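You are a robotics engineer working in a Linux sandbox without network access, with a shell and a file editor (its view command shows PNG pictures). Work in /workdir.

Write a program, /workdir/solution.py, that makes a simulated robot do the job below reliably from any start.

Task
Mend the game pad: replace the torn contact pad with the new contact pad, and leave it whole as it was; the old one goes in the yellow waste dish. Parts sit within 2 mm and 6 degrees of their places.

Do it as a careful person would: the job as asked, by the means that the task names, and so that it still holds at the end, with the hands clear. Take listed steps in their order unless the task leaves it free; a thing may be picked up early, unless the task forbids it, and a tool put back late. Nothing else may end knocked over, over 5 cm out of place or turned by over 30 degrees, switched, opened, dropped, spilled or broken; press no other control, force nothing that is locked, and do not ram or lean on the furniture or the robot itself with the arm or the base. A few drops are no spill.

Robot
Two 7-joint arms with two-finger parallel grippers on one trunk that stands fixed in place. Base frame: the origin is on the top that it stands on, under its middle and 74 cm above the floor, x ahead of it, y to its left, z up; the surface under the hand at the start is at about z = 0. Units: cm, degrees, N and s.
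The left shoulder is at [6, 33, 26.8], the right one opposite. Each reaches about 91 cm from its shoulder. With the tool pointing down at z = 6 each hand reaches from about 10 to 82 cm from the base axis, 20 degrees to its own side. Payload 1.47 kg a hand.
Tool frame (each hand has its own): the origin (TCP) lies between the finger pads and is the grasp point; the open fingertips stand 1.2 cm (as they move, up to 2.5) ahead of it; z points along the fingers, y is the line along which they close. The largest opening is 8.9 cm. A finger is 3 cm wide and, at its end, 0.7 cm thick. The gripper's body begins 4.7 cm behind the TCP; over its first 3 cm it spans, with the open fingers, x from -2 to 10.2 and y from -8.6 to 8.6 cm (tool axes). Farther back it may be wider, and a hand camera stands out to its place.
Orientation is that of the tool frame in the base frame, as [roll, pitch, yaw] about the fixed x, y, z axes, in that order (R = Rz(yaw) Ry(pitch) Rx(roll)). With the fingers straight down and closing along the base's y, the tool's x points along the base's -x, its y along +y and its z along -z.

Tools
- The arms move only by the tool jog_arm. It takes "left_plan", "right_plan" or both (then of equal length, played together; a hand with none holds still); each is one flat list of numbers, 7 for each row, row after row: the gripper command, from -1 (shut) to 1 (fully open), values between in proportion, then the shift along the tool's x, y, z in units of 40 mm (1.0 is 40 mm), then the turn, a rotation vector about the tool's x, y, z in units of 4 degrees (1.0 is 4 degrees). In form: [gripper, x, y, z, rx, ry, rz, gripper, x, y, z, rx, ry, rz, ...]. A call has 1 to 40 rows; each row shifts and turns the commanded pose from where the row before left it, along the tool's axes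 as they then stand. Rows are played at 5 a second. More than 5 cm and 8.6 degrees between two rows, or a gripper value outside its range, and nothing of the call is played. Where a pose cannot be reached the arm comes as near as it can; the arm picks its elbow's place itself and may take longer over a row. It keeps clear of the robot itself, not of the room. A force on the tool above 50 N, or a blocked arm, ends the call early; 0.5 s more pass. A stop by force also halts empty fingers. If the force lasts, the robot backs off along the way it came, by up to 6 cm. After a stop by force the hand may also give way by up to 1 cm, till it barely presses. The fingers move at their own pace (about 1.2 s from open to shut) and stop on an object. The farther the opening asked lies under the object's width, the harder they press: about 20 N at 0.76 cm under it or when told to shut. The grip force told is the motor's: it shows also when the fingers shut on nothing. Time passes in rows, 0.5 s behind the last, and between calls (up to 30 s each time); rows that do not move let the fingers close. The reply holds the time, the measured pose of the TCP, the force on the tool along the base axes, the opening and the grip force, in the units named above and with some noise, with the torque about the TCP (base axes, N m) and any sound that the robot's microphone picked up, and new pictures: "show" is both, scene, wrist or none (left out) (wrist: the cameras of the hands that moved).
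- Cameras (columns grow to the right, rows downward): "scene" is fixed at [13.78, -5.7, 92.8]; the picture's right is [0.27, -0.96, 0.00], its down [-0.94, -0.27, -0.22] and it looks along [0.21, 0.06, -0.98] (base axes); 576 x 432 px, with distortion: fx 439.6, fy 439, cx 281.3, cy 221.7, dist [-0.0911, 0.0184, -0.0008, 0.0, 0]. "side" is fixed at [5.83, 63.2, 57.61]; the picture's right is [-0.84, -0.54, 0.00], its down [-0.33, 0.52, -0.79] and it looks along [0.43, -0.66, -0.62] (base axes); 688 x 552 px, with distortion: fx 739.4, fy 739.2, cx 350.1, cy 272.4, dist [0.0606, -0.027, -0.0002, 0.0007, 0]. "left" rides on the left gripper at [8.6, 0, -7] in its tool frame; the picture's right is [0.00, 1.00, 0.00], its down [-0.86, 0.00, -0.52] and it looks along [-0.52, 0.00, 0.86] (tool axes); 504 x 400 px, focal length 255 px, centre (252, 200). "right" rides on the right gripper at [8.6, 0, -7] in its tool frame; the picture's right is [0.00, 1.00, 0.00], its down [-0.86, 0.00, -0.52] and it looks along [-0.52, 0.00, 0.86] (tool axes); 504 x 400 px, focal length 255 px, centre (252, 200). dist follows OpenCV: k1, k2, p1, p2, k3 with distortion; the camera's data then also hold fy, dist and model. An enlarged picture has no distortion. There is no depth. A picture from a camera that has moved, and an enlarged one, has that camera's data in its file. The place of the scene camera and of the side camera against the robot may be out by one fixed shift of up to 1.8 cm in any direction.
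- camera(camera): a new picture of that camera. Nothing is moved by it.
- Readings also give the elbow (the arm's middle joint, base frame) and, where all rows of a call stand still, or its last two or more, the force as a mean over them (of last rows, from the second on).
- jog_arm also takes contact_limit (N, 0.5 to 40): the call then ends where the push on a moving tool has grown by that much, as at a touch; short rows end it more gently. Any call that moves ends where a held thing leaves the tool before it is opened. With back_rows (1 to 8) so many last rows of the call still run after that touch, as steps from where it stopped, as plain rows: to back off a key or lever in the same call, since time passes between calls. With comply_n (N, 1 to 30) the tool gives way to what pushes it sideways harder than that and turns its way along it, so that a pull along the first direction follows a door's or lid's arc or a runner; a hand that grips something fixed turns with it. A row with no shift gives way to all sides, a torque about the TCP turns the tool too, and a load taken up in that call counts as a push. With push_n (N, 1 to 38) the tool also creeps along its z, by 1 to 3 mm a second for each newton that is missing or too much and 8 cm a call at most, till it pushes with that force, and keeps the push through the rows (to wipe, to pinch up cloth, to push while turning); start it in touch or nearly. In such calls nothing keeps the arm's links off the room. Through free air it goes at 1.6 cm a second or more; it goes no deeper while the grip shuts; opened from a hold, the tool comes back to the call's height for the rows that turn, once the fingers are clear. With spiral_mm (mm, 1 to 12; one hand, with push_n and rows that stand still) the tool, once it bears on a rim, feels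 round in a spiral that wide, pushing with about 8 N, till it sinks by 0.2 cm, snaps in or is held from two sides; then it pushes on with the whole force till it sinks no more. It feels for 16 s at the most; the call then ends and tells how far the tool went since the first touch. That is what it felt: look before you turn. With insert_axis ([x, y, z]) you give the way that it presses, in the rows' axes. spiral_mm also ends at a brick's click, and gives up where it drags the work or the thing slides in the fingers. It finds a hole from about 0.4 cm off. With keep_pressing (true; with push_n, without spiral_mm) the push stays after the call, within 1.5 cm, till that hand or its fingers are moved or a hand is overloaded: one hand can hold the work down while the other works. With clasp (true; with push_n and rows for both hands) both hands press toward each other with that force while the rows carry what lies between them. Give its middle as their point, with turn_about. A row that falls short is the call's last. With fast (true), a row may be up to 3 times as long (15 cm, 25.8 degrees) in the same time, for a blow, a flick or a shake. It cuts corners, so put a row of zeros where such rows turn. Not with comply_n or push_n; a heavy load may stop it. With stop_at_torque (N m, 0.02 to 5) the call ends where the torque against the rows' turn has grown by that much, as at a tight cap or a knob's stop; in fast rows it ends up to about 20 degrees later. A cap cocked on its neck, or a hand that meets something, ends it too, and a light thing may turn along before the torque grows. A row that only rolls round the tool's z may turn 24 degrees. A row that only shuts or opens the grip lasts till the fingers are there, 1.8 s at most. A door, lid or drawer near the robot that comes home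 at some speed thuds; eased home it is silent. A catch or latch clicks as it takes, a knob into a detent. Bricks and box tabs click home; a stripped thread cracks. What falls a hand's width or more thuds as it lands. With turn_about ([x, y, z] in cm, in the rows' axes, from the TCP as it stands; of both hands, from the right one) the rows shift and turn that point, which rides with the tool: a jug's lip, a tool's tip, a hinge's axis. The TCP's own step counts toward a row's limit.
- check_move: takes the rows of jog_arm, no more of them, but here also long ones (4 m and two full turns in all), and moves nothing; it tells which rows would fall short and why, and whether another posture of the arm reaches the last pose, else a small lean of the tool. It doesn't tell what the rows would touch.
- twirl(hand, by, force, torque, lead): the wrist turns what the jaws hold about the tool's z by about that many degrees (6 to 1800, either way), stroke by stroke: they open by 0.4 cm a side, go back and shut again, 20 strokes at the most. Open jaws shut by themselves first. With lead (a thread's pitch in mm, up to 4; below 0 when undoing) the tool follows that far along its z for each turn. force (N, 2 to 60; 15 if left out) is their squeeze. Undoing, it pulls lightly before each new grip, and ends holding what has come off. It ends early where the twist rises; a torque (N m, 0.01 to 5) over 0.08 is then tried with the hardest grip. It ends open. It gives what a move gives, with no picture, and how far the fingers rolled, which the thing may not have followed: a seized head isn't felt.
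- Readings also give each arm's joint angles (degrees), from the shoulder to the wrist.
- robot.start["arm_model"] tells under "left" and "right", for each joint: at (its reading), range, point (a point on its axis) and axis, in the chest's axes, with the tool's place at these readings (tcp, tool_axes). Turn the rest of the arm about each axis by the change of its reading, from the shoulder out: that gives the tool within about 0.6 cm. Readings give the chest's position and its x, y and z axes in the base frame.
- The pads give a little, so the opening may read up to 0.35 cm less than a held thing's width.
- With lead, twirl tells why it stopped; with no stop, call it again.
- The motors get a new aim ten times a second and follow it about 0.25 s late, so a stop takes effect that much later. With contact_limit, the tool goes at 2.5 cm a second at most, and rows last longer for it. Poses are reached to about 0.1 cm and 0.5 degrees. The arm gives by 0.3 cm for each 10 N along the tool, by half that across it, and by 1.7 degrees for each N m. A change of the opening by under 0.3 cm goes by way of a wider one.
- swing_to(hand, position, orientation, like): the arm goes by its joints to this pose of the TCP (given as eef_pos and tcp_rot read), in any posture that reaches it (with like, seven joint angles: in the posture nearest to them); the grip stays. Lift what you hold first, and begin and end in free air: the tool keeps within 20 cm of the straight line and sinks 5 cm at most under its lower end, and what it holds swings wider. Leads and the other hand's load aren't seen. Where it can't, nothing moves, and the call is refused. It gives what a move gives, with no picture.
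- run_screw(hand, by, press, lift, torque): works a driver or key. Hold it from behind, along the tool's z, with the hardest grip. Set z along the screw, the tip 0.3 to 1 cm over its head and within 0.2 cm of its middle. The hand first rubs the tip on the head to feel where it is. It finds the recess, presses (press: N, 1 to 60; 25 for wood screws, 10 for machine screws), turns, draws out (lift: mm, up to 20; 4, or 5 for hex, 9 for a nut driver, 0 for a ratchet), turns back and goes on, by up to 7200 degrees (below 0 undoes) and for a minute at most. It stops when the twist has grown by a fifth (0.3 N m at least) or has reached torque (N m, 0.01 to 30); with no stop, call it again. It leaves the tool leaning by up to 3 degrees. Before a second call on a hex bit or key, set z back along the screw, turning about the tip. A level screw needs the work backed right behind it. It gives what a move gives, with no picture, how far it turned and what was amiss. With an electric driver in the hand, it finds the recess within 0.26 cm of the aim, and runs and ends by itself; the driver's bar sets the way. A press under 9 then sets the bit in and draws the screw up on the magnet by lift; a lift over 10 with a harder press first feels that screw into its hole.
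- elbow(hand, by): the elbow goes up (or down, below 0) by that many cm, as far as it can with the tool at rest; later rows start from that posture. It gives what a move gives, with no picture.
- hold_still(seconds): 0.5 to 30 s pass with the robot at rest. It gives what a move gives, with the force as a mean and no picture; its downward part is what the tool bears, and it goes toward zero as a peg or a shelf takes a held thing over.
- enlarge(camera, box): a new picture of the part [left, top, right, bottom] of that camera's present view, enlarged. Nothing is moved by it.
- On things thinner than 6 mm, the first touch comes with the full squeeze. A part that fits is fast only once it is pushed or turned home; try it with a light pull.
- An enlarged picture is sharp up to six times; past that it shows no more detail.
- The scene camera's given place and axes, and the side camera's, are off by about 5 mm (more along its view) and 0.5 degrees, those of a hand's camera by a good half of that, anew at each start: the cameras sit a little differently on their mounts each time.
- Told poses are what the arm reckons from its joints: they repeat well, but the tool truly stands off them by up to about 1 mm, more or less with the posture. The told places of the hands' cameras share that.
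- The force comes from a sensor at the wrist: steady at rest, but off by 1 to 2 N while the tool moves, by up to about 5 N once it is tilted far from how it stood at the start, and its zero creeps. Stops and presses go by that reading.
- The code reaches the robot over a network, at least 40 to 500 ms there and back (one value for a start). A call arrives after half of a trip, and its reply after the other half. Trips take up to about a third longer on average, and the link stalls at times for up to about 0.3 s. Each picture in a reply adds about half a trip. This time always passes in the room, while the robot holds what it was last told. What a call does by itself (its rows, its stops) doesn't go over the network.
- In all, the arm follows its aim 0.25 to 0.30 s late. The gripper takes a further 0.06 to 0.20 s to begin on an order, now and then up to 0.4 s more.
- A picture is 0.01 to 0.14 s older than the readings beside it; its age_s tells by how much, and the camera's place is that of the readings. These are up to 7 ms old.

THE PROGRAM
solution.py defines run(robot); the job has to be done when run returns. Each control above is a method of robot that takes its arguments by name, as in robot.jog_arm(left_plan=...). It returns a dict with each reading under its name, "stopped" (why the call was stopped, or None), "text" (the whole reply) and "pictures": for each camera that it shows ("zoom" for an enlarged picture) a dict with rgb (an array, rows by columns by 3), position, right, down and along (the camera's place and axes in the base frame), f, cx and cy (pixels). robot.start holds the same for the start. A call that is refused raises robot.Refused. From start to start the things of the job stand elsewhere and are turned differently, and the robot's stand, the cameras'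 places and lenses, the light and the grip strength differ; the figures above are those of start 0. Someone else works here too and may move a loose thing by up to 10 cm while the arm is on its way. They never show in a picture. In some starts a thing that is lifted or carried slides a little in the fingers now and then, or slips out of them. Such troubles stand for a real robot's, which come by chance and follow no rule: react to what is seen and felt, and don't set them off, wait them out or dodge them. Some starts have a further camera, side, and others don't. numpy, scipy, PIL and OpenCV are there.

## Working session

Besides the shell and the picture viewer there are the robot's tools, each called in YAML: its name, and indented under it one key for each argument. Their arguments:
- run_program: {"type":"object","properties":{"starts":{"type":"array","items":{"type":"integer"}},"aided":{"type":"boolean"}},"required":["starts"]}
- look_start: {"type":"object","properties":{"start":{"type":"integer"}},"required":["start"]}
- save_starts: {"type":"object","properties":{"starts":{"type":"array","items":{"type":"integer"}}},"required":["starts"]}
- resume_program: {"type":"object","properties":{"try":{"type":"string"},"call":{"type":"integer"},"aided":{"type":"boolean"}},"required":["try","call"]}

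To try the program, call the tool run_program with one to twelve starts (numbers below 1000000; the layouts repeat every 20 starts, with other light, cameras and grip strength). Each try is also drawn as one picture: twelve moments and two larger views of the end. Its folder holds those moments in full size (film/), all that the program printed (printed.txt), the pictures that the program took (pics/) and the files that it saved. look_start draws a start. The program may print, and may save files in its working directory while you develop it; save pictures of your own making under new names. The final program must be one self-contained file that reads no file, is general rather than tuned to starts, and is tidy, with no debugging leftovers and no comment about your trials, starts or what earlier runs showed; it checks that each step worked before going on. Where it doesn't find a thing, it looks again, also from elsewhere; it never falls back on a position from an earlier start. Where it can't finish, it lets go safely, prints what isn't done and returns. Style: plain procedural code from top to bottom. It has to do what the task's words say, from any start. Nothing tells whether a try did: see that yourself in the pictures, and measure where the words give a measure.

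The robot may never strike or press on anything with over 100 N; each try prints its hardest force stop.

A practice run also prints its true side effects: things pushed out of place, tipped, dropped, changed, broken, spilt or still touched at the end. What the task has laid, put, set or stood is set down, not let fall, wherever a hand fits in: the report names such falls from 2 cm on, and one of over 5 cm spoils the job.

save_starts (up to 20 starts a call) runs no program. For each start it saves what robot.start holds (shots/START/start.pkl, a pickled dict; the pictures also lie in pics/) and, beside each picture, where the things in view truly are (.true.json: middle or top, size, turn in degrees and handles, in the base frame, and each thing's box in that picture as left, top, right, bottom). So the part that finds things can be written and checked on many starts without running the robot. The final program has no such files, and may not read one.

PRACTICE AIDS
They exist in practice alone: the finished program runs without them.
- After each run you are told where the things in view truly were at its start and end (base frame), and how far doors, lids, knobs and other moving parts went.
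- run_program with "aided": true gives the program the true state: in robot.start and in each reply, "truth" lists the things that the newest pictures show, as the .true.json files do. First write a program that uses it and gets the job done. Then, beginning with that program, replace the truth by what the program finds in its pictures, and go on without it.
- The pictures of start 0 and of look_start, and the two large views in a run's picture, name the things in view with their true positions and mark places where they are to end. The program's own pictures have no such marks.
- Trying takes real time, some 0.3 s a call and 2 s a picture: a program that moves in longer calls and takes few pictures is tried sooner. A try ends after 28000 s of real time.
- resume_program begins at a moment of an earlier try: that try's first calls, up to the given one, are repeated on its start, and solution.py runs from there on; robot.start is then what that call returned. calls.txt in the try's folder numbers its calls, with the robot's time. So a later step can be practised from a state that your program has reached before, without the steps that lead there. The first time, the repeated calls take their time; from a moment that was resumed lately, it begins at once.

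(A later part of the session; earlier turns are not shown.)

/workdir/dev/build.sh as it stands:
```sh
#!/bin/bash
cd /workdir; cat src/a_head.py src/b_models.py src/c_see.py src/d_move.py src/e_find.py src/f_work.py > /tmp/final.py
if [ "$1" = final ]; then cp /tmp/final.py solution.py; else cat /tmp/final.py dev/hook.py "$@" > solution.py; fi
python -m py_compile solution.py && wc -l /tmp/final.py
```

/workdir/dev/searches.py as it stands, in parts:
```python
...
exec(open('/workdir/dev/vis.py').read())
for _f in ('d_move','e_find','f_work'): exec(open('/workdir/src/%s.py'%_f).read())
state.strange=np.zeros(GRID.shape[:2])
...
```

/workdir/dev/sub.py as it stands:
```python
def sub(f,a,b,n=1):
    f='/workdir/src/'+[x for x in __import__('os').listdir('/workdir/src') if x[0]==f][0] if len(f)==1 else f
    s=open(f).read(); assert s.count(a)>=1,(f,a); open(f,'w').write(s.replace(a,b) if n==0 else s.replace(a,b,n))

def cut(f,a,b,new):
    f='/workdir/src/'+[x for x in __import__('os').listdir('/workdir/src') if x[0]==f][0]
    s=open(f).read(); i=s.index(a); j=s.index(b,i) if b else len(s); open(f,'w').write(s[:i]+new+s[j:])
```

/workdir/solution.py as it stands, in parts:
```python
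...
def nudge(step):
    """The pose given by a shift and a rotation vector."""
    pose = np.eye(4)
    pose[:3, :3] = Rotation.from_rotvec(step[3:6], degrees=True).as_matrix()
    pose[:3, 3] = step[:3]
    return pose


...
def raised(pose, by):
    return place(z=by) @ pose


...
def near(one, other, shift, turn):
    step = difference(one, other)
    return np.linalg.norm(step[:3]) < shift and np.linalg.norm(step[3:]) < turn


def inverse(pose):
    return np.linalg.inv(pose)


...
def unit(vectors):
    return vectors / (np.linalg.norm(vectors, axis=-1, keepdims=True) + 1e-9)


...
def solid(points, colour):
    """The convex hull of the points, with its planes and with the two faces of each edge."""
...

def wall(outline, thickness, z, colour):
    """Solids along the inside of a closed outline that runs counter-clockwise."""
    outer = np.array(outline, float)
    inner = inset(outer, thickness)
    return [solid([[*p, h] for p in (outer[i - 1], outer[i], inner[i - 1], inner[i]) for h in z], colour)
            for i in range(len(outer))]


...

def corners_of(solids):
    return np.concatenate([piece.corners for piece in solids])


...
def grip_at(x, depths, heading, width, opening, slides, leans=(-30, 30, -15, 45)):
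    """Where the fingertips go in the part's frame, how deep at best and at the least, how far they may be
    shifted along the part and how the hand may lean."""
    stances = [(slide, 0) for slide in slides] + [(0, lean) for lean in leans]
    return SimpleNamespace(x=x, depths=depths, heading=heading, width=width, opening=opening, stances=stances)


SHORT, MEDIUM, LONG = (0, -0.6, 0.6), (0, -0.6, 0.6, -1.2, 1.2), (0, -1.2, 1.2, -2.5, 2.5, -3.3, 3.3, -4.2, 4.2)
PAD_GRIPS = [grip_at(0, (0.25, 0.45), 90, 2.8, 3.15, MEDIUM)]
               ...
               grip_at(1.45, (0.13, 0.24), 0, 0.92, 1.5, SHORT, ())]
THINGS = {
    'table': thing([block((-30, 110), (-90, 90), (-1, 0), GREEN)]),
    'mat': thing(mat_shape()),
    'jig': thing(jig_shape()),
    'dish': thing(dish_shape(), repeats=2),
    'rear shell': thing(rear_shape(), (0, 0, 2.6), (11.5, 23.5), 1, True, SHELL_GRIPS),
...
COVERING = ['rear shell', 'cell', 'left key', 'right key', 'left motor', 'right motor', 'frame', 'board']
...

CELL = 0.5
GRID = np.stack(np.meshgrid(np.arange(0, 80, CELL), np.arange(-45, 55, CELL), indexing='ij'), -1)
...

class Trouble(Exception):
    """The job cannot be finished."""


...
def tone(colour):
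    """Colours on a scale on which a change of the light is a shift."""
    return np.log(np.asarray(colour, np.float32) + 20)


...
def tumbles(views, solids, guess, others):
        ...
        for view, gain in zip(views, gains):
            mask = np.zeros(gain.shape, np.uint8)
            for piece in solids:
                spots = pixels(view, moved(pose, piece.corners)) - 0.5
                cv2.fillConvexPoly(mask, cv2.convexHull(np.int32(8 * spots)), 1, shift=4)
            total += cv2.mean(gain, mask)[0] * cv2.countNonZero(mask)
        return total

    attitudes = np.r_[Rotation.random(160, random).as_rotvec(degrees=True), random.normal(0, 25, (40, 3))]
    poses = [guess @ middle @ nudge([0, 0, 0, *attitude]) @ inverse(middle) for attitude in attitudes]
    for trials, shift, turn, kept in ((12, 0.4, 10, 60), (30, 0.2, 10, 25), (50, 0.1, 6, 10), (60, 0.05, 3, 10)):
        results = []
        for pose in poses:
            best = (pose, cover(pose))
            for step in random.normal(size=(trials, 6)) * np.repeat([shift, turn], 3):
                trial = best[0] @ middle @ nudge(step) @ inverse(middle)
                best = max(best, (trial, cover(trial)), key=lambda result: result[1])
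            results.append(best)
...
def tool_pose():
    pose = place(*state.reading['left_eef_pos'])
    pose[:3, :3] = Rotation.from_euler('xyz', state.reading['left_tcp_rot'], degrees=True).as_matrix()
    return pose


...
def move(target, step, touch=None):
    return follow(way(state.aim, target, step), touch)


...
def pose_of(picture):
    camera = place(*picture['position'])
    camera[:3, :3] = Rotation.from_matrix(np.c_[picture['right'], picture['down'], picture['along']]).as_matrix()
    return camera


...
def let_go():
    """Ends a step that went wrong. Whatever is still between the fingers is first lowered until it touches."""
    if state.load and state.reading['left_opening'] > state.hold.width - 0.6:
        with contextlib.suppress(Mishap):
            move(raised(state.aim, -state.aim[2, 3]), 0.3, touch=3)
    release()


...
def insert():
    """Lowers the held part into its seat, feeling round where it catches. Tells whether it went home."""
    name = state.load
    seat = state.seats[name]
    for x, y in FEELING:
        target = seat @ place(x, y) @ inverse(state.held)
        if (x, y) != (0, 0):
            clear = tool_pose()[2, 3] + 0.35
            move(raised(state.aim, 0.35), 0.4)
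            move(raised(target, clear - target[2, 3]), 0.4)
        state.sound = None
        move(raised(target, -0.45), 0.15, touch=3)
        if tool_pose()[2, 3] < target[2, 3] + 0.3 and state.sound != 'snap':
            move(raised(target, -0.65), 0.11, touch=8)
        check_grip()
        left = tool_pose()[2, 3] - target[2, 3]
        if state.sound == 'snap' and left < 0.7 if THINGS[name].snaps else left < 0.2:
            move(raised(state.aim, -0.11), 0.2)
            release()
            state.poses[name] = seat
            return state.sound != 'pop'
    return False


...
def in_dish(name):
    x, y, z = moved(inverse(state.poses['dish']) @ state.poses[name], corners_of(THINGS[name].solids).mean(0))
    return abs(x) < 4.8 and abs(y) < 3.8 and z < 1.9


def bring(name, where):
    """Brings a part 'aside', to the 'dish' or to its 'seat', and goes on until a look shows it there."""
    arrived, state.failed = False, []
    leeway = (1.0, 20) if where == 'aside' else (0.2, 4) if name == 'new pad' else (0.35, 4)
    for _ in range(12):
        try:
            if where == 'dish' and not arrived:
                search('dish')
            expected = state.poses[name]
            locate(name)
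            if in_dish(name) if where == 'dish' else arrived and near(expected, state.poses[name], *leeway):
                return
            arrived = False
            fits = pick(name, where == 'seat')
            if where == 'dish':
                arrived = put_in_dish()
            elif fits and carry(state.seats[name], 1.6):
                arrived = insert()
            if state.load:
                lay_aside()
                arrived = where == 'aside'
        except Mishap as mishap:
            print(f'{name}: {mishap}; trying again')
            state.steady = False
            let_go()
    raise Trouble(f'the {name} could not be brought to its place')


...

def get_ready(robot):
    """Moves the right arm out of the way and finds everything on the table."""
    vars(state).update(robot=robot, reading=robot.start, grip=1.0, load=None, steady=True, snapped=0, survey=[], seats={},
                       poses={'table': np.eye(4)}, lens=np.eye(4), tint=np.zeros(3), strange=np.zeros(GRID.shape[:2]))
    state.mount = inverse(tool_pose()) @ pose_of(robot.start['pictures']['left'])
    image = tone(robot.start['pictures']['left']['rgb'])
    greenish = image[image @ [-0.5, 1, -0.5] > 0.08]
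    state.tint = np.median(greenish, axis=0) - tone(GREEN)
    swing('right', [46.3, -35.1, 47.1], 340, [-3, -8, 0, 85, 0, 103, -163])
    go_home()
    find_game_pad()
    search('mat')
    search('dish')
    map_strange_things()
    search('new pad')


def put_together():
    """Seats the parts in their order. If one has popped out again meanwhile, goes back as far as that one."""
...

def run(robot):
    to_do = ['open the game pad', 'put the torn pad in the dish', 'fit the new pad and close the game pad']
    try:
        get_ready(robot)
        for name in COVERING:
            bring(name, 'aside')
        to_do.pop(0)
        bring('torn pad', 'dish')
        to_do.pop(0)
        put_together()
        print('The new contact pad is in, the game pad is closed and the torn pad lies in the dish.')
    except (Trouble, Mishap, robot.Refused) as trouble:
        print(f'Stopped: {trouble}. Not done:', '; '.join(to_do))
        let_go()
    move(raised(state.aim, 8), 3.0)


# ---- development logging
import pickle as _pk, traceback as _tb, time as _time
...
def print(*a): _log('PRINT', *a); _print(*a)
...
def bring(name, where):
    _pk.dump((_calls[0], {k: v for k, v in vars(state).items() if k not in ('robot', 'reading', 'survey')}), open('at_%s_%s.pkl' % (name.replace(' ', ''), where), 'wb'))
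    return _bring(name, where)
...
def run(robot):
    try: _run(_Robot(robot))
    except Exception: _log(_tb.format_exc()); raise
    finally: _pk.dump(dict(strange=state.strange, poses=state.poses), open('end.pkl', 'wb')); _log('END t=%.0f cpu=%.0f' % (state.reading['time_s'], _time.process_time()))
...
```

```bash
cd /workdir && python - <<'E'
exec(open('dev/sub.py').read())
# shadowed names
cut('a','def wall(','def corners_of','''def wall(rim, thickness, z, colour):
    """Solids along the inside of a closed rim that runs counter-clockwise."""
    outer = np.array(rim, float)
    inner = inset(outer, thickness)
    return [solid([[*p, h] for p in (outer[i - 1], outer[i], inner[i - 1], inner[i]) for h in z], colour)
            for i in range(len(outer))]


def inset(rim, by):
    along = unit(np.roll(rim, -1, 0) - rim)
    normal = unit(along + np.roll(along, 1, 0)) @ [[0, 1], [-1, 0]]
    return rim + by * normal / np.sum(normal * (along @ [[0, 1], [-1, 0]]), 1, keepdims=True)


''')
sub('c','''    attitudes = np.r_[Rotation.random''','''    turns = np.r_[Rotation.random''')
sub('c','''nudge([0, 0, 0, *attitude]) @ inverse(middle) for attitude in attitudes]''','''nudge([0, 0, 0, *turn]) @ inverse(middle) for turn in turns]''')
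# grips
cut('b','SHORT, MEDIUM, LONG','THINGS = {','''SHORT = (0, -0.6, 0.6)
MEDIUM = (0, -0.6, 0.6, -1.2, 1.2)
LONG = (0, -1.2, 1.2, -2.5, 2.5, -3.3, 3.3, -4.2, 4.2)
PAD_GRIPS = [grip_at(0, (0.25, 0.45), 90, 2.8, 3.15, MEDIUM)]
CELL_GRIPS = [grip_at(0, (0.25, 0.55), 90, 3.2, 4.0, MEDIUM),
              grip_at(0, (0.25, 0.55), 0, 2.6, 3.4, MEDIUM)]
KEY_GRIPS = [grip_at(0.8, (0.5, 1.1), 0, 2.4, 3.1, (1.1, 0.5, -0.1, -0.9)),
             grip_at(0, (0.8, 1.2), 90, 2.3, 3.0, MEDIUM)]
MOTOR_GRIPS = [grip_at(0, (0.5, 0.8), 0, 1.6, 2.4, MEDIUM),
               grip_at(0.84, (0.5, 0.8), 90, 3.7, 4.4, MEDIUM)]
SHELL_GRIPS = [grip_at(0, (0.6, 1.05), 90, 5.0, 6.5, SHORT, ())]
FRAME_GRIPS = [grip_at(0, (0.09, 0.36), 90, 3.6, 4.3, LONG, ())]
BOARD_GRIPS = [grip_at(0, (-0.22, -0.06), 90, 3.6, 4.3, LONG, ()),
               grip_at(1.45, (0.13, 0.24), 90, 0.7, 1.3, SHORT, ()),
               grip_at(1.45, (0.13, 0.24), 0, 0.92, 1.5, SHORT, ())]

''')
cut('b','CELL = 0.5','class Trouble','''
# ---------------------------------------------------------------------------------------------- state

CELL = 0.5
GRID = np.stack(np.meshgrid(np.arange(0, 80, CELL), np.arange(-45, 55, CELL), indexing='ij'), -1)

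state = SimpleNamespace()


def reset_state(robot):
    state.robot = robot
    state.reading = robot.start                 # the newest reply
    state.aim = tool_pose()                     # the pose that the left hand was last sent to
    state.grip = 1.0                            # its gripper command
    state.mount = inverse(state.aim) @ pose_of(robot.start['pictures']['left'])
    state.lens = np.eye(4)                      # how the hand camera truly sits on that mount
    state.tint = np.zeros(3)                    # its colour cast
    state.survey = []                           # views of the whole table
    state.poses = {'table': np.eye(4)}          # where the things are
    state.seats = {}                            # where each part was taken out
    state.strange = np.zeros(GRID.shape[:2])    # the height of unknown things over the grid
    state.load = None                           # the name of the held part
    state.held = None                           # its pose in the tool frame
    state.hold = None                           # the grip that was chosen for it
    state.gripped = None                        # a view of it, and its pose, as the fingers had shut
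    state.steady = True                         # whether it was level then and has not slid since
    state.failed = []                           # tool poses at which gripping it has failed
    state.snapped = 0                           # how many parts were heard to snap in and stay
    state.sound = None                          # the last such sound


''')
cut('f','def get_ready','    image = tone','''def get_ready():
    """Moves the right arm out of the way and finds everything on the table."""
''')
sub('f',"tone(robot.start['pictures']['left']['rgb'])","tone(state.robot.start['pictures']['left']['rgb'])")
sub('f','''        if state.sound == 'snap' and left < 0.7 if THINGS[name].snaps else left < 0.2:
''','''        home = (state.sound == 'snap' and left < 0.7) if THINGS[name].snaps else left < 0.2
        if home:
''')
sub('f','''            if in_dish(name) if where == 'dish' else arrived and near(expected, state.poses[name], *leeway):
                return
''','''            stayed = arrived and near(expected, state.poses[name], *leeway)
            done = in_dish(name) if where == 'dish' else stayed
            if done:
                return
''')
sub('f','''    leeway = (1.0, 20) if where == 'aside' else (0.2, 4) if name == 'new pad' else (0.35, 4)
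''','''    leeway = (1.0, 20) if where == 'aside' else (0.2 if name == 'new pad' else 0.35, 4)
''')
cut('f','def run(robot)',None,'''def run(robot):
    to_do = ['open the game pad', 'put the torn pad in the dish', 'fit the new pad and close the game pad']
    reset_state(robot)
    try:
        get_ready()
        for name in COVERING:
            bring(name, 'aside')
        to_do.pop(0)
        bring('torn pad', 'dish')
        to_do.pop(0)
        put_together()
        print('The new contact pad is in, the game pad is closed and the torn pad lies in the dish.')
    except (Trouble, Mishap, robot.Refused) as trouble:
        print(f'Stopped: {trouble}. Not done:', '; '.join(to_do))
    with contextlib.suppress(Mishap, robot.Refused):
        let_go()
        move(raised(state.aim, 8), 3.0)
''')
import os
for f in ['a_head','b_models','c_see','d_move','e_find']:
    p='src/%s.py'%f; s=open(p).read().rstrip('\n')+'\n'; open(p,'w').write(s)
for f in ['b_models','c_see','d_move','e_find','f_work']:
    p='src/%s.py'%f; s='\n\n'+open(p).read().lstrip('\n'); open(p,'w').write(s)
E
dev/build.sh final; awk 'length > 120 {print FILENAME": "FNR": "length}' solution.py; grep -n -B3 -A2 '^# ---' solution.py | head -100; grep -n '#' solution.py | grep -v '# ---'
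```

```text
1380 /tmp/final.py
17-from scipy.spatial.transform import Rotation
18-
19-
20:# ---------------------------------------------------------------------------------------------- poses
21-
22-def place(x=0.0, y=0.0, z=0.0, yaw=0.0):
--
70-    return np.degrees(np.arccos(np.clip(pose[2, 2], -1, 1)))
71-
72-
73:# --------------------------------------------------------------------------------------------- solids
74-
75-def solid(points, colour):
--
159-    return above[2] + depth * rays[:, 2], owner
160-
161-
162:# --------------------------------------------------------------------------------------------- shapes
163-# Each part has its origin on its underside, with x away from the robot and y along the game pad.
164-
--
331-TWO_SIDED = ['cell', 'torn pad']
332-
333-
334:# ---------------------------------------------------------------------------------------------- state
335-
336-CELL = 0.5
--
381-    return [(THINGS[name].solids, pose) for name, pose in state.poses.items() if name not in without]
382-
383-
384:# --------------------------------------------------------------------------------------------- seeing
385-
386-def camera_of(view):
--
659-    return poses
660-
661-
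662:# --------------------------------------------------------------------------------------------- moving
663-
664-DOWN = np.diag([-1.0, 1.0, -1.0, 1.0])
--
806-    swing('left', HOME, 90, [30, -20, 0, 125, 0, 75, -60])
807-
808-
809:# -------------------------------------------------------------------------------------------- finding
810-
811-SURE, CERTAIN = 0.45, 0.6
--
1020-    return share > SURE
1021-
1022-
1023:# ------------------------------------------------------------------------------------------- handling
1024-
1025-FEELING = [(0, 0), (0.1, 0), (-0.1, 0), (0, 0.12), (0, -0.12), (0.2, 0), (-0.2, 0), (0.12, 0.2), (-0.12, -0.2),
--
1327-    raise Trouble(f'the {name} could not be brought to its place')
1328-
1329-
1330:# -------------------------------------------------------------------------------------------- the job
1331-
1332-def get_ready():
163:# Each part has its origin on its underside, with x away from the robot and y along the game pad.
344:    state.reading = robot.start                 # the newest reply
345:    state.aim = tool_pose()                     # the pose that the left hand was last sent to
346:    state.grip = 1.0                            # its gripper command
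348:    state.lens = np.eye(4)                      # how the hand camera truly sits on that mount
349:    state.tint = np.zeros(3)                    # its colour cast
350:    state.survey = []                           # views of the whole table
351:    state.poses = {'table': np.eye(4)}          # where the things are
352:    state.seats = {}                            # where each part was taken out
353:    state.strange = np.zeros(GRID.shape[:2])    # the height of unknown things over the grid
354:    state.load = None                           # the name of the held part
355:    state.held = None                           # its pose in the tool frame
356:    state.hold = None                           # the grip that was chosen for it
357:    state.gripped = None                        # a view of it, and its pose, as the fingers had shut
358:    state.steady = True                         # whether it was level then and has not slid since
359:    state.failed = []                           # tool poses at which gripping it has failed
360:    state.snapped = 0                           # how many parts were heard to snap in and stay
361:    state.sound = None                          # the last such sound
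```

run_program:
  starts: [60,61,62,63,64,65,66,67,68,69,70,71]

```text
start 60: the program ran to its end; ended at 494 s after 423 calls; force stops 0; side effects: none; picture: runs/039_start60/film.png
truly, at the start (base frame, cm): new contact pad middle [50.4, -9.7, 0.3], turned -86.0 degrees; game pad front shell middle [35.2, 6.0, 2.9], turned -90.0 degrees; shoulder key middle [39.1, 9.8, 3.1], turned -90.0 degrees; shoulder key middle [39.1, 2.2, 3.1], turned -90.0 degrees; game pad rear shell middle [35.2, 6.0, 3.7], turned -90.0 degrees; yellow waste dish top [30.5, -11.3, 0.4], turned 22.0 degrees; waste dish middle [30.5, -11.3, 1.2], turned 22.0 degrees; parts mat middle [37.2, 29.5, 0.6], turned -90.0 degrees; game pad leaflet middle [63.6, 6.0, 13.3], turned -90.0 degrees
truly, at the end (base frame, cm): new contact pad middle [37.0, 10.4, 2.5], turned 1.0 degrees; game pad front shell middle [35.2, 6.0, 2.9], turned -90.0 degrees; shoulder key middle [39.1, 9.8, 3.1], turned -90.0 degrees; shoulder key middle [39.1, 2.2, 3.1], turned -90.0 degrees; game pad rear shell middle [35.2, 6.0, 3.7], turned -90.0 degrees; torn contact pad middle [30.5, -11.5, 0.7], turned -158.0 degrees; yellow waste dish top [30.5, -11.3, 0.4], turned 22.0 degrees; waste dish middle [30.5, -11.3, 1.2], turned 22.0 degrees; game pad leaflet middle [63.6, 6.0, 13.3], turned -90.0 degrees; parts mat middle [37.2, 29.5, 0.6], turned -90.0 degrees
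The new contact pad is in, the game pad is closed and the torn pad lies in the dish.

start 61: the program ran to its end; ended at 583 s after 427 calls; force stops 0; side effects: none; picture: runs/039_start61/film.png
truly, at the start (base frame, cm): new contact pad middle [38.7, -6.0, 0.3], turned 156.0 degrees; game pad front shell middle [25.2, 6.0, 2.9], turned -90.0 degrees; shoulder key middle [29.1, 9.8, 3.1], turned -90.0 degrees; shoulder key middle [29.1, 2.2, 3.1], turned -90.0 degrees; game pad rear shell middle [25.2, 6.0, 3.7], turned -90.0 degrees; yellow waste dish top [22.9, -12.7, 0.4], turned -26.0 degrees; game pad leaflet middle [53.6, 6.0, 13.3], turned -90.0 degrees; parts mat middle [27.2, 29.5, 0.6], turned -90.0 degrees; waste dish middle [22.9, -12.7, 1.2], turned -26.0 degrees
truly, at the end (base frame, cm): new contact pad middle [27.0, 10.4, 2.5], turned -180.0 degrees; game pad front shell middle [25.2, 6.0, 2.9], turned -90.0 degrees; shoulder key middle [29.1, 9.8, 3.1], turned -90.0 degrees; shoulder key middle [29.1, 2.2, 3.1], turned -90.0 degrees; game pad rear shell middle [25.2, 6.0, 3.7], turned -90.0 degrees; torn contact pad middle [23.0, -12.9, 0.7], turned -116.0 degrees; yellow waste dish top [22.9, -12.7, 0.4], turned -26.0 degrees; waste dish middle [22.9, -12.7, 1.2], turned -26.0 degrees; game pad leaflet middle [53.6, 6.0, 13.3], turned -90.0 degrees; parts mat middle [27.2, 29.5, 0.6], turned -90.0 degrees
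The new contact pad is in, the game pad is closed and the torn pad lies in the dish.

start 62: the program ran to its end; ended at 559 s after 444 calls; force stops 0; side effects: none; picture: runs/039_start62/film.png
truly, at the start (base frame, cm): new contact pad middle [38.5, 0.3, 0.3], turned 86.0 degrees; game pad front shell middle [25.2, 6.0, 2.9], turned -90.0 degrees; shoulder key middle [29.1, 9.8, 3.1], turned -90.0 degrees; shoulder key middle [29.1, 2.2, 3.1], turned -90.0 degrees; game pad rear shell middle [25.2, 6.0, 3.7], turned -90.0 degrees; yellow waste dish top [23.0, -10.9, 0.4], turned -161.0 degrees; game pad leaflet middle [53.6, 6.0, 13.3], turned -90.0 degrees; waste dish middle [23.0, -10.9, 1.2], turned -161.0 degrees; parts mat middle [27.2, 29.5, 0.6], turned -90.0 degrees
truly, at the end (base frame, cm): new contact pad middle [26.9, 10.4, 2.5], turned 90.0 degrees; game pad front shell middle [25.2, 6.0, 2.9], turned -90.0 degrees; shoulder key middle [29.1, 9.8, 3.1], turned -90.0 degrees; shoulder key middle [29.1, 2.2, 3.1], turned -90.0 degrees; game pad rear shell middle [25.2, 6.0, 3.7], turned -90.0 degrees; torn contact pad middle [22.8, -10.9, 0.7], turned -161.0 degrees; yellow waste dish top [23.0, -10.9, 0.4], turned -161.0 degrees; waste dish middle [23.0, -10.9, 1.2], turned -161.0 degrees; game pad leaflet middle [53.6, 6.0, 13.3], turned -90.0 degrees; parts mat middle [27.2, 29.5, 0.6], turned -90.0 degrees
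The new contact pad is in, the game pad is closed and the torn pad lies in the dish.

start 63: the program ran to its end; ended at 824 s after 533 calls; force stops 0; side effects: none; picture: runs/039_start63/film.png
truly, at the start (base frame, cm): new contact pad middle [16.3, -5.3, 0.3], turned -12.0 degrees; game pad front shell middle [35.1, 11.0, 2.9], turned -90.0 degrees; shoulder key middle [39.1, 14.8, 3.1], turned -90.0 degrees; shoulder key middle [39.1, 7.2, 3.1], turned -90.0 degrees; game pad rear shell middle [35.1, 11.0, 3.7], turned -90.0 degrees; yellow waste dish top [31.4, -6.4, 0.4], turned -170.0 degrees; waste dish middle [31.4, -6.4, 1.2], turned -170.0 degrees; game pad leaflet middle [63.6, 11.0, 13.3], turned -90.0 degrees; parts mat middle [37.2, 34.5, 0.6], turned -90.0 degrees
truly, at the end (base frame, cm): new contact pad middle [36.9, 15.5, 2.5], turned 0.0 degrees; game pad board middle [37.0, 11.0, 3.1], turned -90.0 degrees; game pad front shell middle [35.1, 11.0, 2.9], turned -90.0 degrees; inner frame middle [37.0, 11.0, 3.4], turned -90.0 degrees; rumble motor middle [33.8, 16.3, 3.0], turned -89.0 degrees; shoulder key middle [39.1, 14.8, 3.1], turned -90.0 degrees; shoulder key middle [39.1, 7.2, 3.1], turned -90.0 degrees; game pad rear shell middle [35.1, 11.0, 3.7], turned -90.0 degrees; torn contact pad middle [31.5, -6.6, 0.7], turned -80.0 degrees; yellow waste dish top [31.4, -6.4, 0.4], turned -170.0 degrees; waste dish middle [31.4, -6.4, 1.2], turned -170.0 degrees; game pad leaflet middle [63.6, 11.0, 13.3], turned -90.0 degrees; parts mat middle [37.2, 34.5, 0.6], turned -90.0 degrees
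board: it slipped out of the fingers; trying again
right motor: it is not between the fingers; trying again
The new contact pad is in, the game pad is closed and the torn pad lies in the dish.

start 64: the program ran to its end; ended at 439 s after 437 calls; force stops 0; side effects: none; picture: runs/039_start64/film.png
truly, at the start (base frame, cm): new contact pad middle [38.5, -4.4, 0.3], turned -9.0 degrees; game pad front shell middle [25.1, 11.0, 2.9], turned -90.0 degrees; shoulder key middle [29.1, 14.8, 3.1], turned -90.0 degrees; shoulder key middle [29.1, 7.2, 3.1], turned -90.0 degrees; game pad rear shell middle [25.1, 11.0, 3.7], turned -90.0 degrees; yellow waste dish top [23.0, -6.1, 0.4], turned -2.0 degrees; game pad leaflet middle [53.6, 11.0, 13.3], turned -90.0 degrees; waste dish middle [23.0, -6.1, 1.2], turned -2.0 degrees; parts mat middle [27.2, 34.5, 0.6], turned -90.0 degrees
truly, at the end (base frame, cm): new contact pad middle [27.0, 15.4, 2.5], turned 0.0 degrees; game pad front shell middle [25.1, 11.0, 2.9], turned -90.0 degrees; shoulder key middle [29.1, 14.8, 3.1], turned -90.0 degrees; shoulder key middle [29.1, 7.2, 3.1], turned -90.0 degrees; game pad rear shell middle [25.1, 11.0, 3.7], turned -90.0 degrees; torn contact pad middle [23.1, -6.2, 0.7], turned -92.0 degrees; yellow waste dish top [23.0, -6.1, 0.4], turned -2.0 degrees; waste dish middle [23.0, -6.1, 1.2], turned -2.0 degrees; game pad leaflet middle [53.6, 11.0, 13.3], turned -90.0 degrees; parts mat middle [27.2, 34.5, 0.6], turned -90.0 degrees
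The new contact pad is in, the game pad is closed and the torn pad lies in the dish.

start 65: the program ran to its end; ended at 591 s after 505 calls; force stops 0; side effects: none; picture: runs/039_start65/film.png
truly, at the start (base frame, cm): new contact pad middle [34.4, -3.0, 0.3], turned 31.0 degrees; game pad front shell middle [25.1, 11.0, 2.9], turned -90.0 degrees; shoulder key middle [29.1, 14.8, 3.1], turned -90.0 degrees; shoulder key middle [29.1, 7.2, 3.1], turned -90.0 degrees; game pad rear shell middle [25.1, 11.0, 3.7], turned -90.0 degrees; yellow waste dish top [27.8, -13.9, 0.4], turned 139.0 degrees; game pad leaflet middle [53.6, 11.0, 13.3], turned -90.0 degrees; parts mat middle [27.2, 34.5, 0.6], turned -90.0 degrees; waste dish middle [27.8, -13.9, 1.2], turned 139.0 degrees
truly, at the end (base frame, cm): new contact pad middle [26.9, 15.4, 2.5], turned 90.0 degrees; game pad front shell middle [25.1, 11.0, 2.9], turned -90.0 degrees; shoulder key middle [29.1, 14.8, 3.1], turned -90.0 degrees; shoulder key middle [29.1, 7.2, 3.1], turned -90.0 degrees; game pad rear shell middle [25.1, 11.0, 3.7], turned -90.0 degrees; torn contact pad middle [28.0, -13.9, 0.7], turned -131.0 degrees; yellow waste dish top [27.8, -13.9, 0.4], turned 139.0 degrees; game pad leaflet middle [53.6, 11.0, 13.3], turned -90.0 degrees; parts mat middle [27.2, 34.5, 0.6], turned -90.0 degrees; waste dish middle [27.8, -13.9, 1.2], turned 139.0 degrees
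cell: it slipped out of the fingers; trying again
cell: the fingers do not hold it; trying again
The new contact pad is in, the game pad is closed and the torn pad lies in the dish.

start 66: the program ran to its end; ended at 461 s after 422 calls; force stops 0; side effects: none; picture: runs/039_start66/film.png
truly, at the start (base frame, cm): new contact pad middle [45.7, -14.5, 0.3], turned -103.0 degrees; game pad front shell middle [35.2, 6.0, 2.9], turned -90.0 degrees; shoulder key middle [39.1, 9.8, 3.1], turned -90.0 degrees; shoulder key middle [39.1, 2.2, 3.1], turned -90.0 degrees; game pad rear shell middle [35.2, 6.0, 3.7], turned -90.0 degrees; yellow waste dish top [34.8, -13.6, 0.4], turned 83.0 degrees; waste dish middle [34.8, -13.6, 1.2], turned 83.0 degrees; parts mat middle [37.2, 29.5, 0.6], turned -90.0 degrees; game pad leaflet middle [63.6, 6.0, 13.3], turned -90.0 degrees
truly, at the end (base frame, cm): new contact pad middle [37.0, 10.4, 2.5], turned -89.0 degrees; game pad front shell middle [35.2, 6.0, 2.9], turned -90.0 degrees; shoulder key middle [39.1, 9.8, 3.1], turned -90.0 degrees; shoulder key middle [39.1, 2.2, 3.1], turned -90.0 degrees; game pad rear shell middle [35.2, 6.0, 3.7], turned -90.0 degrees; torn contact pad middle [34.8, -13.7, 0.7], turned -96.0 degrees; yellow waste dish top [34.8, -13.6, 0.4], turned 83.0 degrees; waste dish middle [34.8, -13.6, 1.2], turned 83.0 degrees; game pad leaflet middle [63.6, 6.0, 13.3], turned -90.0 degrees; parts mat middle [37.2, 29.5, 0.6], turned -90.0 degrees
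The new contact pad is in, the game pad is closed and the torn pad lies in the dish.

start 67: the program ran to its end; ended at 570 s after 463 calls; force stops 0; side effects: none; picture: runs/039_start67/film.png
truly, at the start (base frame, cm): new contact pad middle [44.5, -16.2, 0.3], turned 135.0 degrees; game pad front shell middle [30.2, 1.0, 2.9], turned -90.0 degrees; shoulder key middle [34.1, 4.8, 3.1], turned -90.0 degrees; shoulder key middle [34.1, -2.8, 3.1], turned -90.0 degrees; game pad rear shell middle [30.2, 1.0, 3.7], turned -90.0 degrees; yellow waste dish top [26.7, -15.8, 0.4], turned -149.0 degrees; game pad leaflet middle [58.6, 1.0, 13.3], turned -90.0 degrees; parts mat middle [32.2, 24.5, 0.6], turned -90.0 degrees; waste dish middle [26.7, -15.8, 1.2], turned -149.0 degrees
truly, at the end (base frame, cm): new contact pad middle [32.0, 5.4, 2.5], turned -180.0 degrees; arrow key rubber middle [32.0, -3.4, 2.5], turned -90.0 degrees; game pad board middle [32.0, 1.0, 3.1], turned -89.0 degrees; game pad front shell middle [30.2, 1.0, 2.9], turned -90.0 degrees; inner frame middle [32.0, 1.0, 3.4], turned -90.0 degrees; rumble motor middle [28.8, 6.3, 3.0], turned -90.0 degrees; rumble motor middle [28.8, -4.3, 3.0], turned -91.0 degrees; shoulder key middle [34.1, 4.8, 3.1], turned -90.0 degrees; shoulder key middle [34.1, -2.8, 3.1], turned -90.0 degrees; pouch cell middle [32.0, 1.0, 4.0], turned -90.0 degrees; game pad rear shell middle [30.2, 1.0, 3.7], turned -90.0 degrees; torn contact pad middle [26.7, -16.0, 0.7], turned -148.0 degrees; yellow waste dish top [26.7, -15.8, 0.4], turned -149.0 degrees; waste dish middle [26.7, -15.8, 1.2], turned -149.0 degrees; game pad leaflet middle [58.6, 1.0, 13.3], turned -90.0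 degrees; parts mat middle [32.2, 24.5, 0.6], turned -90.0 degrees
board: it slipped out of the fingers; trying again
The new contact pad is in, the game pad is closed and the torn pad lies in the dish.

start 68: the program ran to its end; ended at 627 s after 567 calls; force stops 0; side effects: none; picture: runs/039_start68/film.png
truly, at the start (base frame, cm): new contact pad middle [34.5, -4.9, 0.3], turned 127.0 degrees; game pad front shell middle [30.2, 11.0, 2.9], turned -90.0 degrees; shoulder key middle [34.1, 14.8, 3.1], turned -90.0 degrees; shoulder key middle [34.1, 7.2, 3.1], turned -90.0 degrees; game pad rear shell middle [30.2, 11.0, 3.7], turned -90.0 degrees; yellow waste dish top [26.7, -18.0, 0.4], turned -90.0 degrees; game pad leaflet middle [58.6, 11.0, 13.3], turned -90.0 degrees; parts mat middle [32.2, 34.5, 0.6], turned -90.0 degrees; waste dish middle [26.7, -18.0, 1.2], turned -90.0 degrees
truly, at the end (base frame, cm): new contact pad middle [32.0, 15.4, 2.5], turned -180.0 degrees; game pad board middle [32.0, 11.0, 3.1], turned -90.0 degrees; game pad front shell middle [30.2, 11.0, 2.9], turned -90.0 degrees; inner frame middle [32.0, 11.0, 3.4], turned -90.0 degrees; rumble motor middle [28.8, 16.3, 3.0], turned -90.0 degrees; rumble motor middle [28.8, 5.7, 3.0], turned -90.0 degrees; shoulder key middle [34.1, 14.8, 3.1], turned -90.0 degrees; shoulder key middle [34.1, 7.2, 3.1], turned -90.0 degrees; pouch cell middle [32.0, 11.0, 4.0], turned -91.0 degrees; game pad rear shell middle [30.2, 11.0, 3.7], turned -90.0 degrees; torn contact pad middle [26.8, -18.1, 0.7], turned -90.0 degrees; yellow waste dish top [26.7, -18.0, 0.4], turned -90.0 degrees; game pad leaflet middle [58.6, 11.0, 13.3], turned -90.0 degrees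; parts mat middle [32.2, 34.5, 0.6], turned -90.0 degrees; waste dish middle [26.7, -18.0, 1.2], turned -90.0 degrees
board: it slipped out of the fingers; trying again
left key: it slipped out of the fingers; trying again
The new contact pad is in, the game pad is closed and the torn pad lies in the dish.

start 69: the program ran to its end; ended at 577 s after 510 calls; force stops 0; side effects: none; picture: runs/039_start69/film.png
truly, at the start (base frame, cm): new contact pad middle [26.8, -17.3, 0.3], turned 91.0 degrees; game pad front shell middle [30.2, 6.0, 2.9], turned -90.0 degrees; shoulder key middle [34.1, 9.8, 3.1], turned -90.0 degrees; shoulder key middle [34.1, 2.2, 3.1], turned -90.0 degrees; game pad rear shell middle [30.2, 6.0, 3.7], turned -90.0 degrees; yellow waste dish top [39.7, -16.1, 0.4], turned -61.0 degrees; game pad leaflet middle [58.6, 6.0, 13.3], turned -90.0 degrees; parts mat middle [32.2, 29.5, 0.6], turned -90.0 degrees; waste dish middle [39.7, -16.1, 1.2], turned -61.0 degrees
truly, at the end (base frame, cm): new contact pad middle [32.0, 10.4, 2.5], turned 90.0 degrees; arrow key rubber middle [32.0, 1.6, 2.5], turned -90.0 degrees; game pad board middle [32.1, 6.0, 3.1], turned -90.0 degrees; game pad front shell middle [30.2, 6.0, 2.9], turned -90.0 degrees; inner frame middle [32.0, 6.0, 3.4], turned -90.0 degrees; rumble motor middle [28.8, 11.3, 3.0], turned -89.0 degrees; rumble motor middle [28.8, 0.7, 3.0], turned -90.0 degrees; shoulder key middle [34.1, 9.8, 3.1], turned -90.0 degrees; shoulder key middle [34.1, 2.2, 3.1], turned -90.0 degrees; pouch cell middle [32.0, 6.0, 4.0], turned -90.0 degrees; game pad rear shell middle [30.2, 6.0, 3.7], turned -90.0 degrees; torn contact pad middle [39.6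, -16.2, 0.7], turned -159.0 degrees; yellow waste dish top [39.7, -16.1, 0.4], turned -61.0 degrees; game pad leaflet middle [58.6, 6.0, 13.3], turned -90.0 degrees; waste dish middle [39.7, -16.1, 1.2], turned -61.0 degrees; parts mat middle [32.2, 29.5, 0.6], turned -90.0 degrees
frame: it slipped out of the fingers; trying again
board: it slipped out of the fingers; trying again
torn pad: it slipped out of the fingers; trying again
The new contact pad is in, the game pad is closed and the torn pad lies in the dish.

start 70: the program ran to its end; ended at 516 s after 434 calls; force stops 0; side effects: none; picture: runs/039_start70/film.png
truly, at the start (base frame, cm): new contact pad middle [36.0, 5.9, 0.3], turned 80.0 degrees; game pad front shell middle [25.2, 6.0, 2.9], turned -90.0 degrees; shoulder key middle [29.1, 9.8, 3.1], turned -90.0 degrees; shoulder key middle [29.1, 2.2, 3.1], turned -90.0 degrees; game pad rear shell middle [25.2, 6.0, 3.7], turned -90.0 degrees; yellow waste dish top [29.2, -15.0, 0.4], turned -56.0 degrees; parts mat middle [27.2, 29.5, 0.6], turned -90.0 degrees; game pad leaflet middle [53.6, 6.0, 13.3], turned -90.0 degrees; waste dish middle [29.2, -15.0, 1.2], turned -56.0 degrees
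truly, at the end (base frame, cm): new contact pad middle [27.0, 10.4, 2.5], turned 90.0 degrees; game pad front shell middle [25.2, 6.0, 2.9], turned -90.0 degrees; shoulder key middle [29.1, 9.8, 3.1], turned -90.0 degrees; shoulder key middle [29.1, 2.2, 3.1], turned -90.0 degrees; game pad rear shell middle [25.2, 6.0, 3.7], turned -90.0 degrees; torn contact pad middle [29.1, -15.1, 0.7], turned -146.0 degrees; yellow waste dish top [29.2, -15.0, 0.4], turned -56.0 degrees; waste dish middle [29.2, -15.0, 1.2], turned -56.0 degrees; game pad leaflet middle [53.6, 6.0, 13.3], turned -90.0 degrees; parts mat middle [27.2, 29.5, 0.6], turned -90.0 degrees
The new contact pad is in, the game pad is closed and the torn pad lies in the dish.

start 71: the program ran to its end; ended at 516 s after 444 calls; force stops 0; side effects: none; picture: runs/039_start71/film.png
truly, at the start (base frame, cm): new contact pad middle [35.2, 1.8, 0.3], turned 164.0 degrees; game pad front shell middle [25.2, 6.0, 2.9], turned -90.0 degrees; shoulder key middle [29.1, 9.8, 3.1], turned -90.0 degrees; shoulder key middle [29.1, 2.2, 3.1], turned -90.0 degrees; game pad rear shell middle [25.2, 6.0, 3.7], turned -90.0 degrees; yellow waste dish top [22.9, -14.8, 0.4], turned 121.0 degrees; game pad leaflet middle [53.6, 6.0, 13.3], turned -90.0 degrees; waste dish middle [22.9, -14.8, 1.2], turned 121.0 degrees; parts mat middle [27.2, 29.5, 0.6], turned -90.0 degrees
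truly, at the end (base frame, cm): new contact pad middle [26.9, 10.4, 2.5], turned -180.0 degrees; game pad front shell middle [25.2, 6.0, 2.9], turned -90.0 degrees; shoulder key middle [29.1, 9.8, 3.1], turned -90.0 degrees; shoulder key middle [29.1, 2.2, 3.1], turned -90.0 degrees; game pad rear shell middle [25.2, 6.0, 3.7], turned -90.0 degrees; torn contact pad middle [23.0, -14.8, 0.7], turned -149.0 degrees; yellow waste dish top [22.9, -14.8, 0.4], turned 121.0 degrees; waste dish middle [22.9, -14.8, 1.2], turned 121.0 degrees; game pad leaflet middle [53.6, 6.0, 13.3], turned -90.0 degrees; parts mat middle [27.2, 29.5, 0.6], turned -90.0 degrees
The new contact pad is in, the game pad is closed and the torn pad lies in the dish.
```

View /workdir/runs/039_start69/film.png

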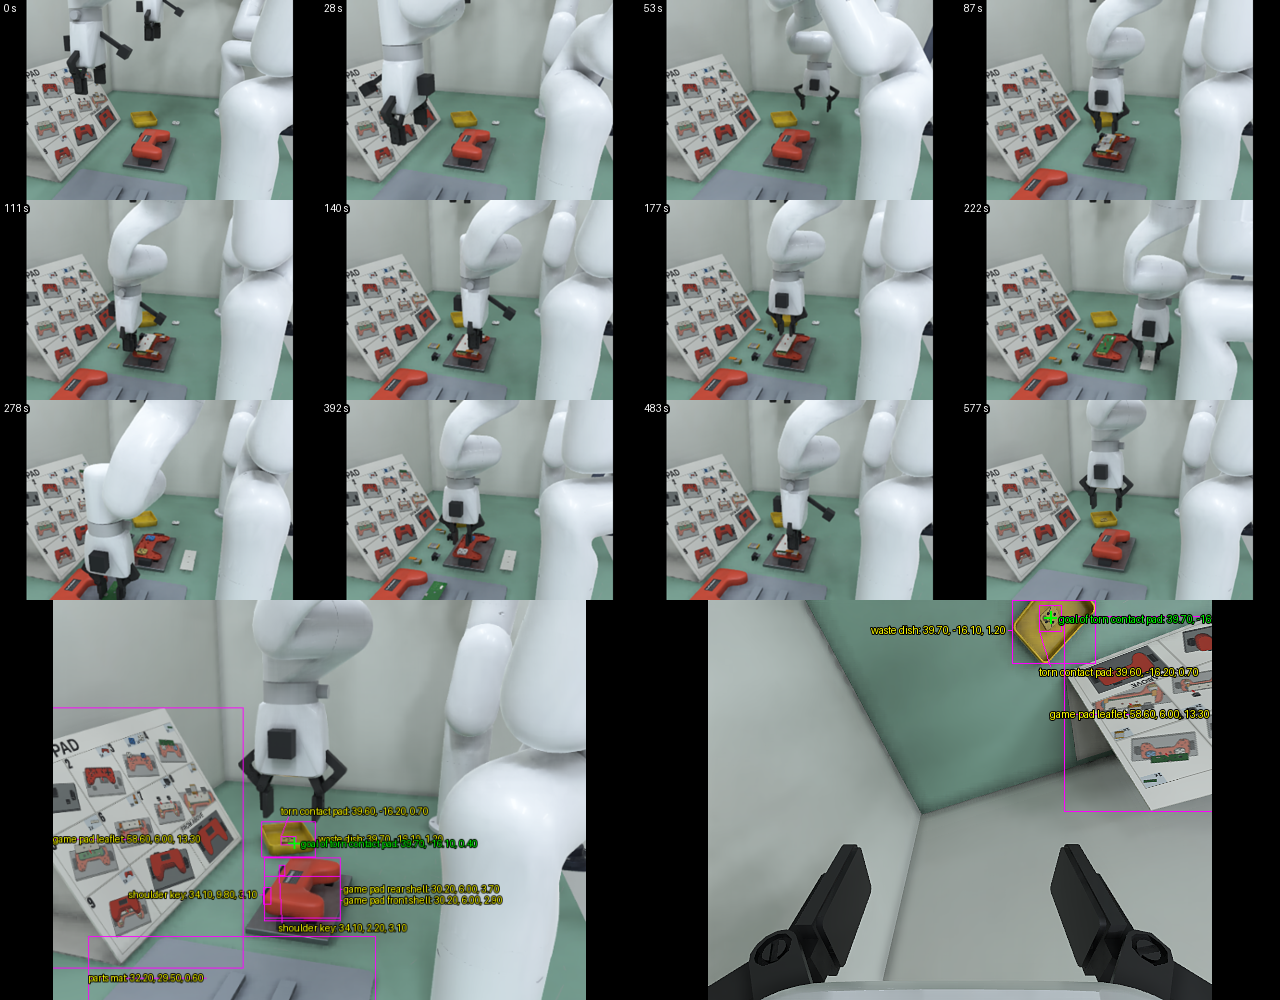

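View /workdir/runs/039_start70/film.png

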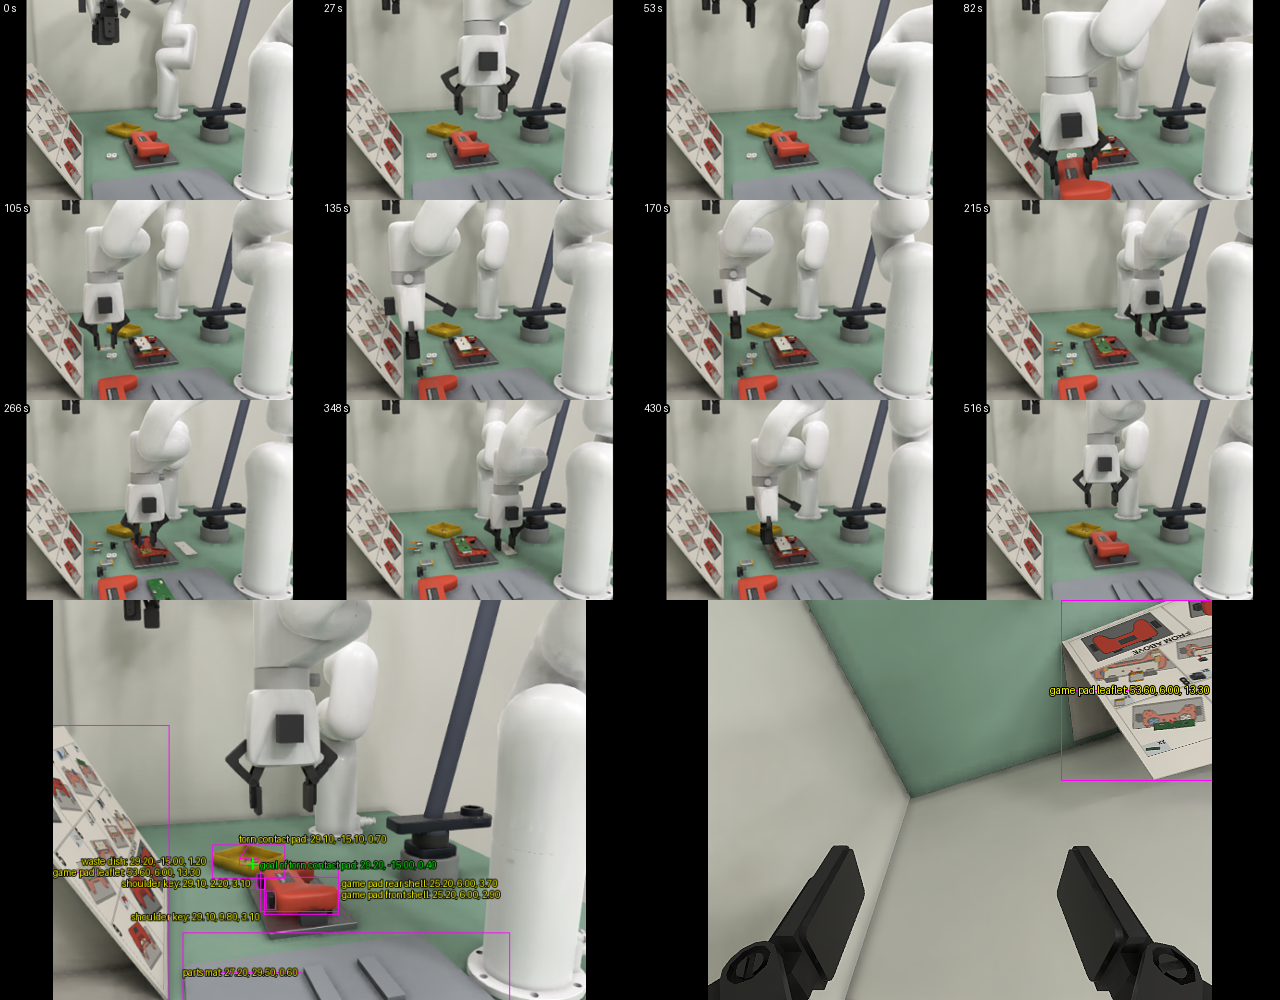

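```bash
cd /workdir; ls runs/039_start69 runs/039_start69/film; tail -5 runs/039_start69/calls.txt; for s in 63 65 67 68 69; do echo $s; grep -ci 'thud' runs/039_start$s/calls.txt; done; cat dev/sum.py
```

```text
runs/039_start69:
calls.txt
film
film.png
pics
printed.txt
solution.py

runs/039_start69/film:
00_0s.png
01_28s.png
02_53s.png
03_87s.png
04_111s.png
05_140s.png
06_177s.png
07_222s.png
08_278s.png
09_392s.png
10_483s.png
11_577s.png
506 573.8 s check_move
507 574.6 s jog_arm
508 574.7 s enlarge
509 575.7 s jog_arm
510 576.9 s jog_arm
63
0
65
0
67
0
68
0
69
0
import sys,glob,re
# compact summary of logs: only the unusual
for d in sorted(sum([glob.glob('/workdir/runs/%s*'%a) for a in sys.argv[1:]],[]),key=lambda d:(d.split('/')[-1][:3],int(re.findall(r'start(\d+)',d)[0]))):
    try: L=open(d+'/log.txt').read().split('\n')
    except FileNotFoundError: continue
    out=[]; cur=''; ins=None; tries={}; insearch=False
    for l in L:
        s=l.strip(); ind=len(l)-len(l.lstrip())
        if s.startswith('bring'): cur=re.sub(r' t=.*','',s[6:])
        if s.startswith('search'): 
            insearch=ind
            if cur and 'dish' not in s: out.append('SEARCH %s'%s[7:])
        elif insearch is not False and ind<=insearch: insearch=False
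        if s.startswith('insert'): ins=[]
        elif ins is not None:
            if s.startswith('move'):
                m=re.search(r'touch (\S+) (\S+) off \S+ \S+ (\S+)',s); snd=''.join(w[0] for w in re.findall('SNAP|POP',s))
                ins.append(('%s%s'%('' if m[1]=='3' else '+' if m[1]=='8' else '~',('%.2f'%(float(m[3])-(.45 if m[1]=='3' else .65))).replace('0.','.') if m[1]!='None' else ''))+snd)
            else:
                if sum(x[0] not in '+~' for x in ins)>1 or 'True' not in s or 'P' in ''.join(ins): out.append('%s: %s %s'%(cur[:-5],' '.join(ins),'' if 'True' in s else 'FAIL'))
                ins=None
        if s.startswith('PRINT') and 'new contact pad is in' not in s: out.append(s[6:120])
        if s.startswith('fit') and insearch is False:
            sh=float(re.search(r'share (\S+)',s)[1])
            if sh<.5: out.append('low %s'%s[4:s.index('(')])
        if s=='-> False' and prev.startswith('like'): out.append('slid '+cur+' '+prev[5:])
        if s.startswith('INJECT'): out.append(s[:s.index('(')])
        if 'Error' in s: out.append(s)
        if s.startswith('END'): out.append(s)
        prev=s
    print(d.split('/')[-1],'OK' if any('new contact pad is in' in l for l in L) else 'FAILED','|',' | '.join(out))
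```

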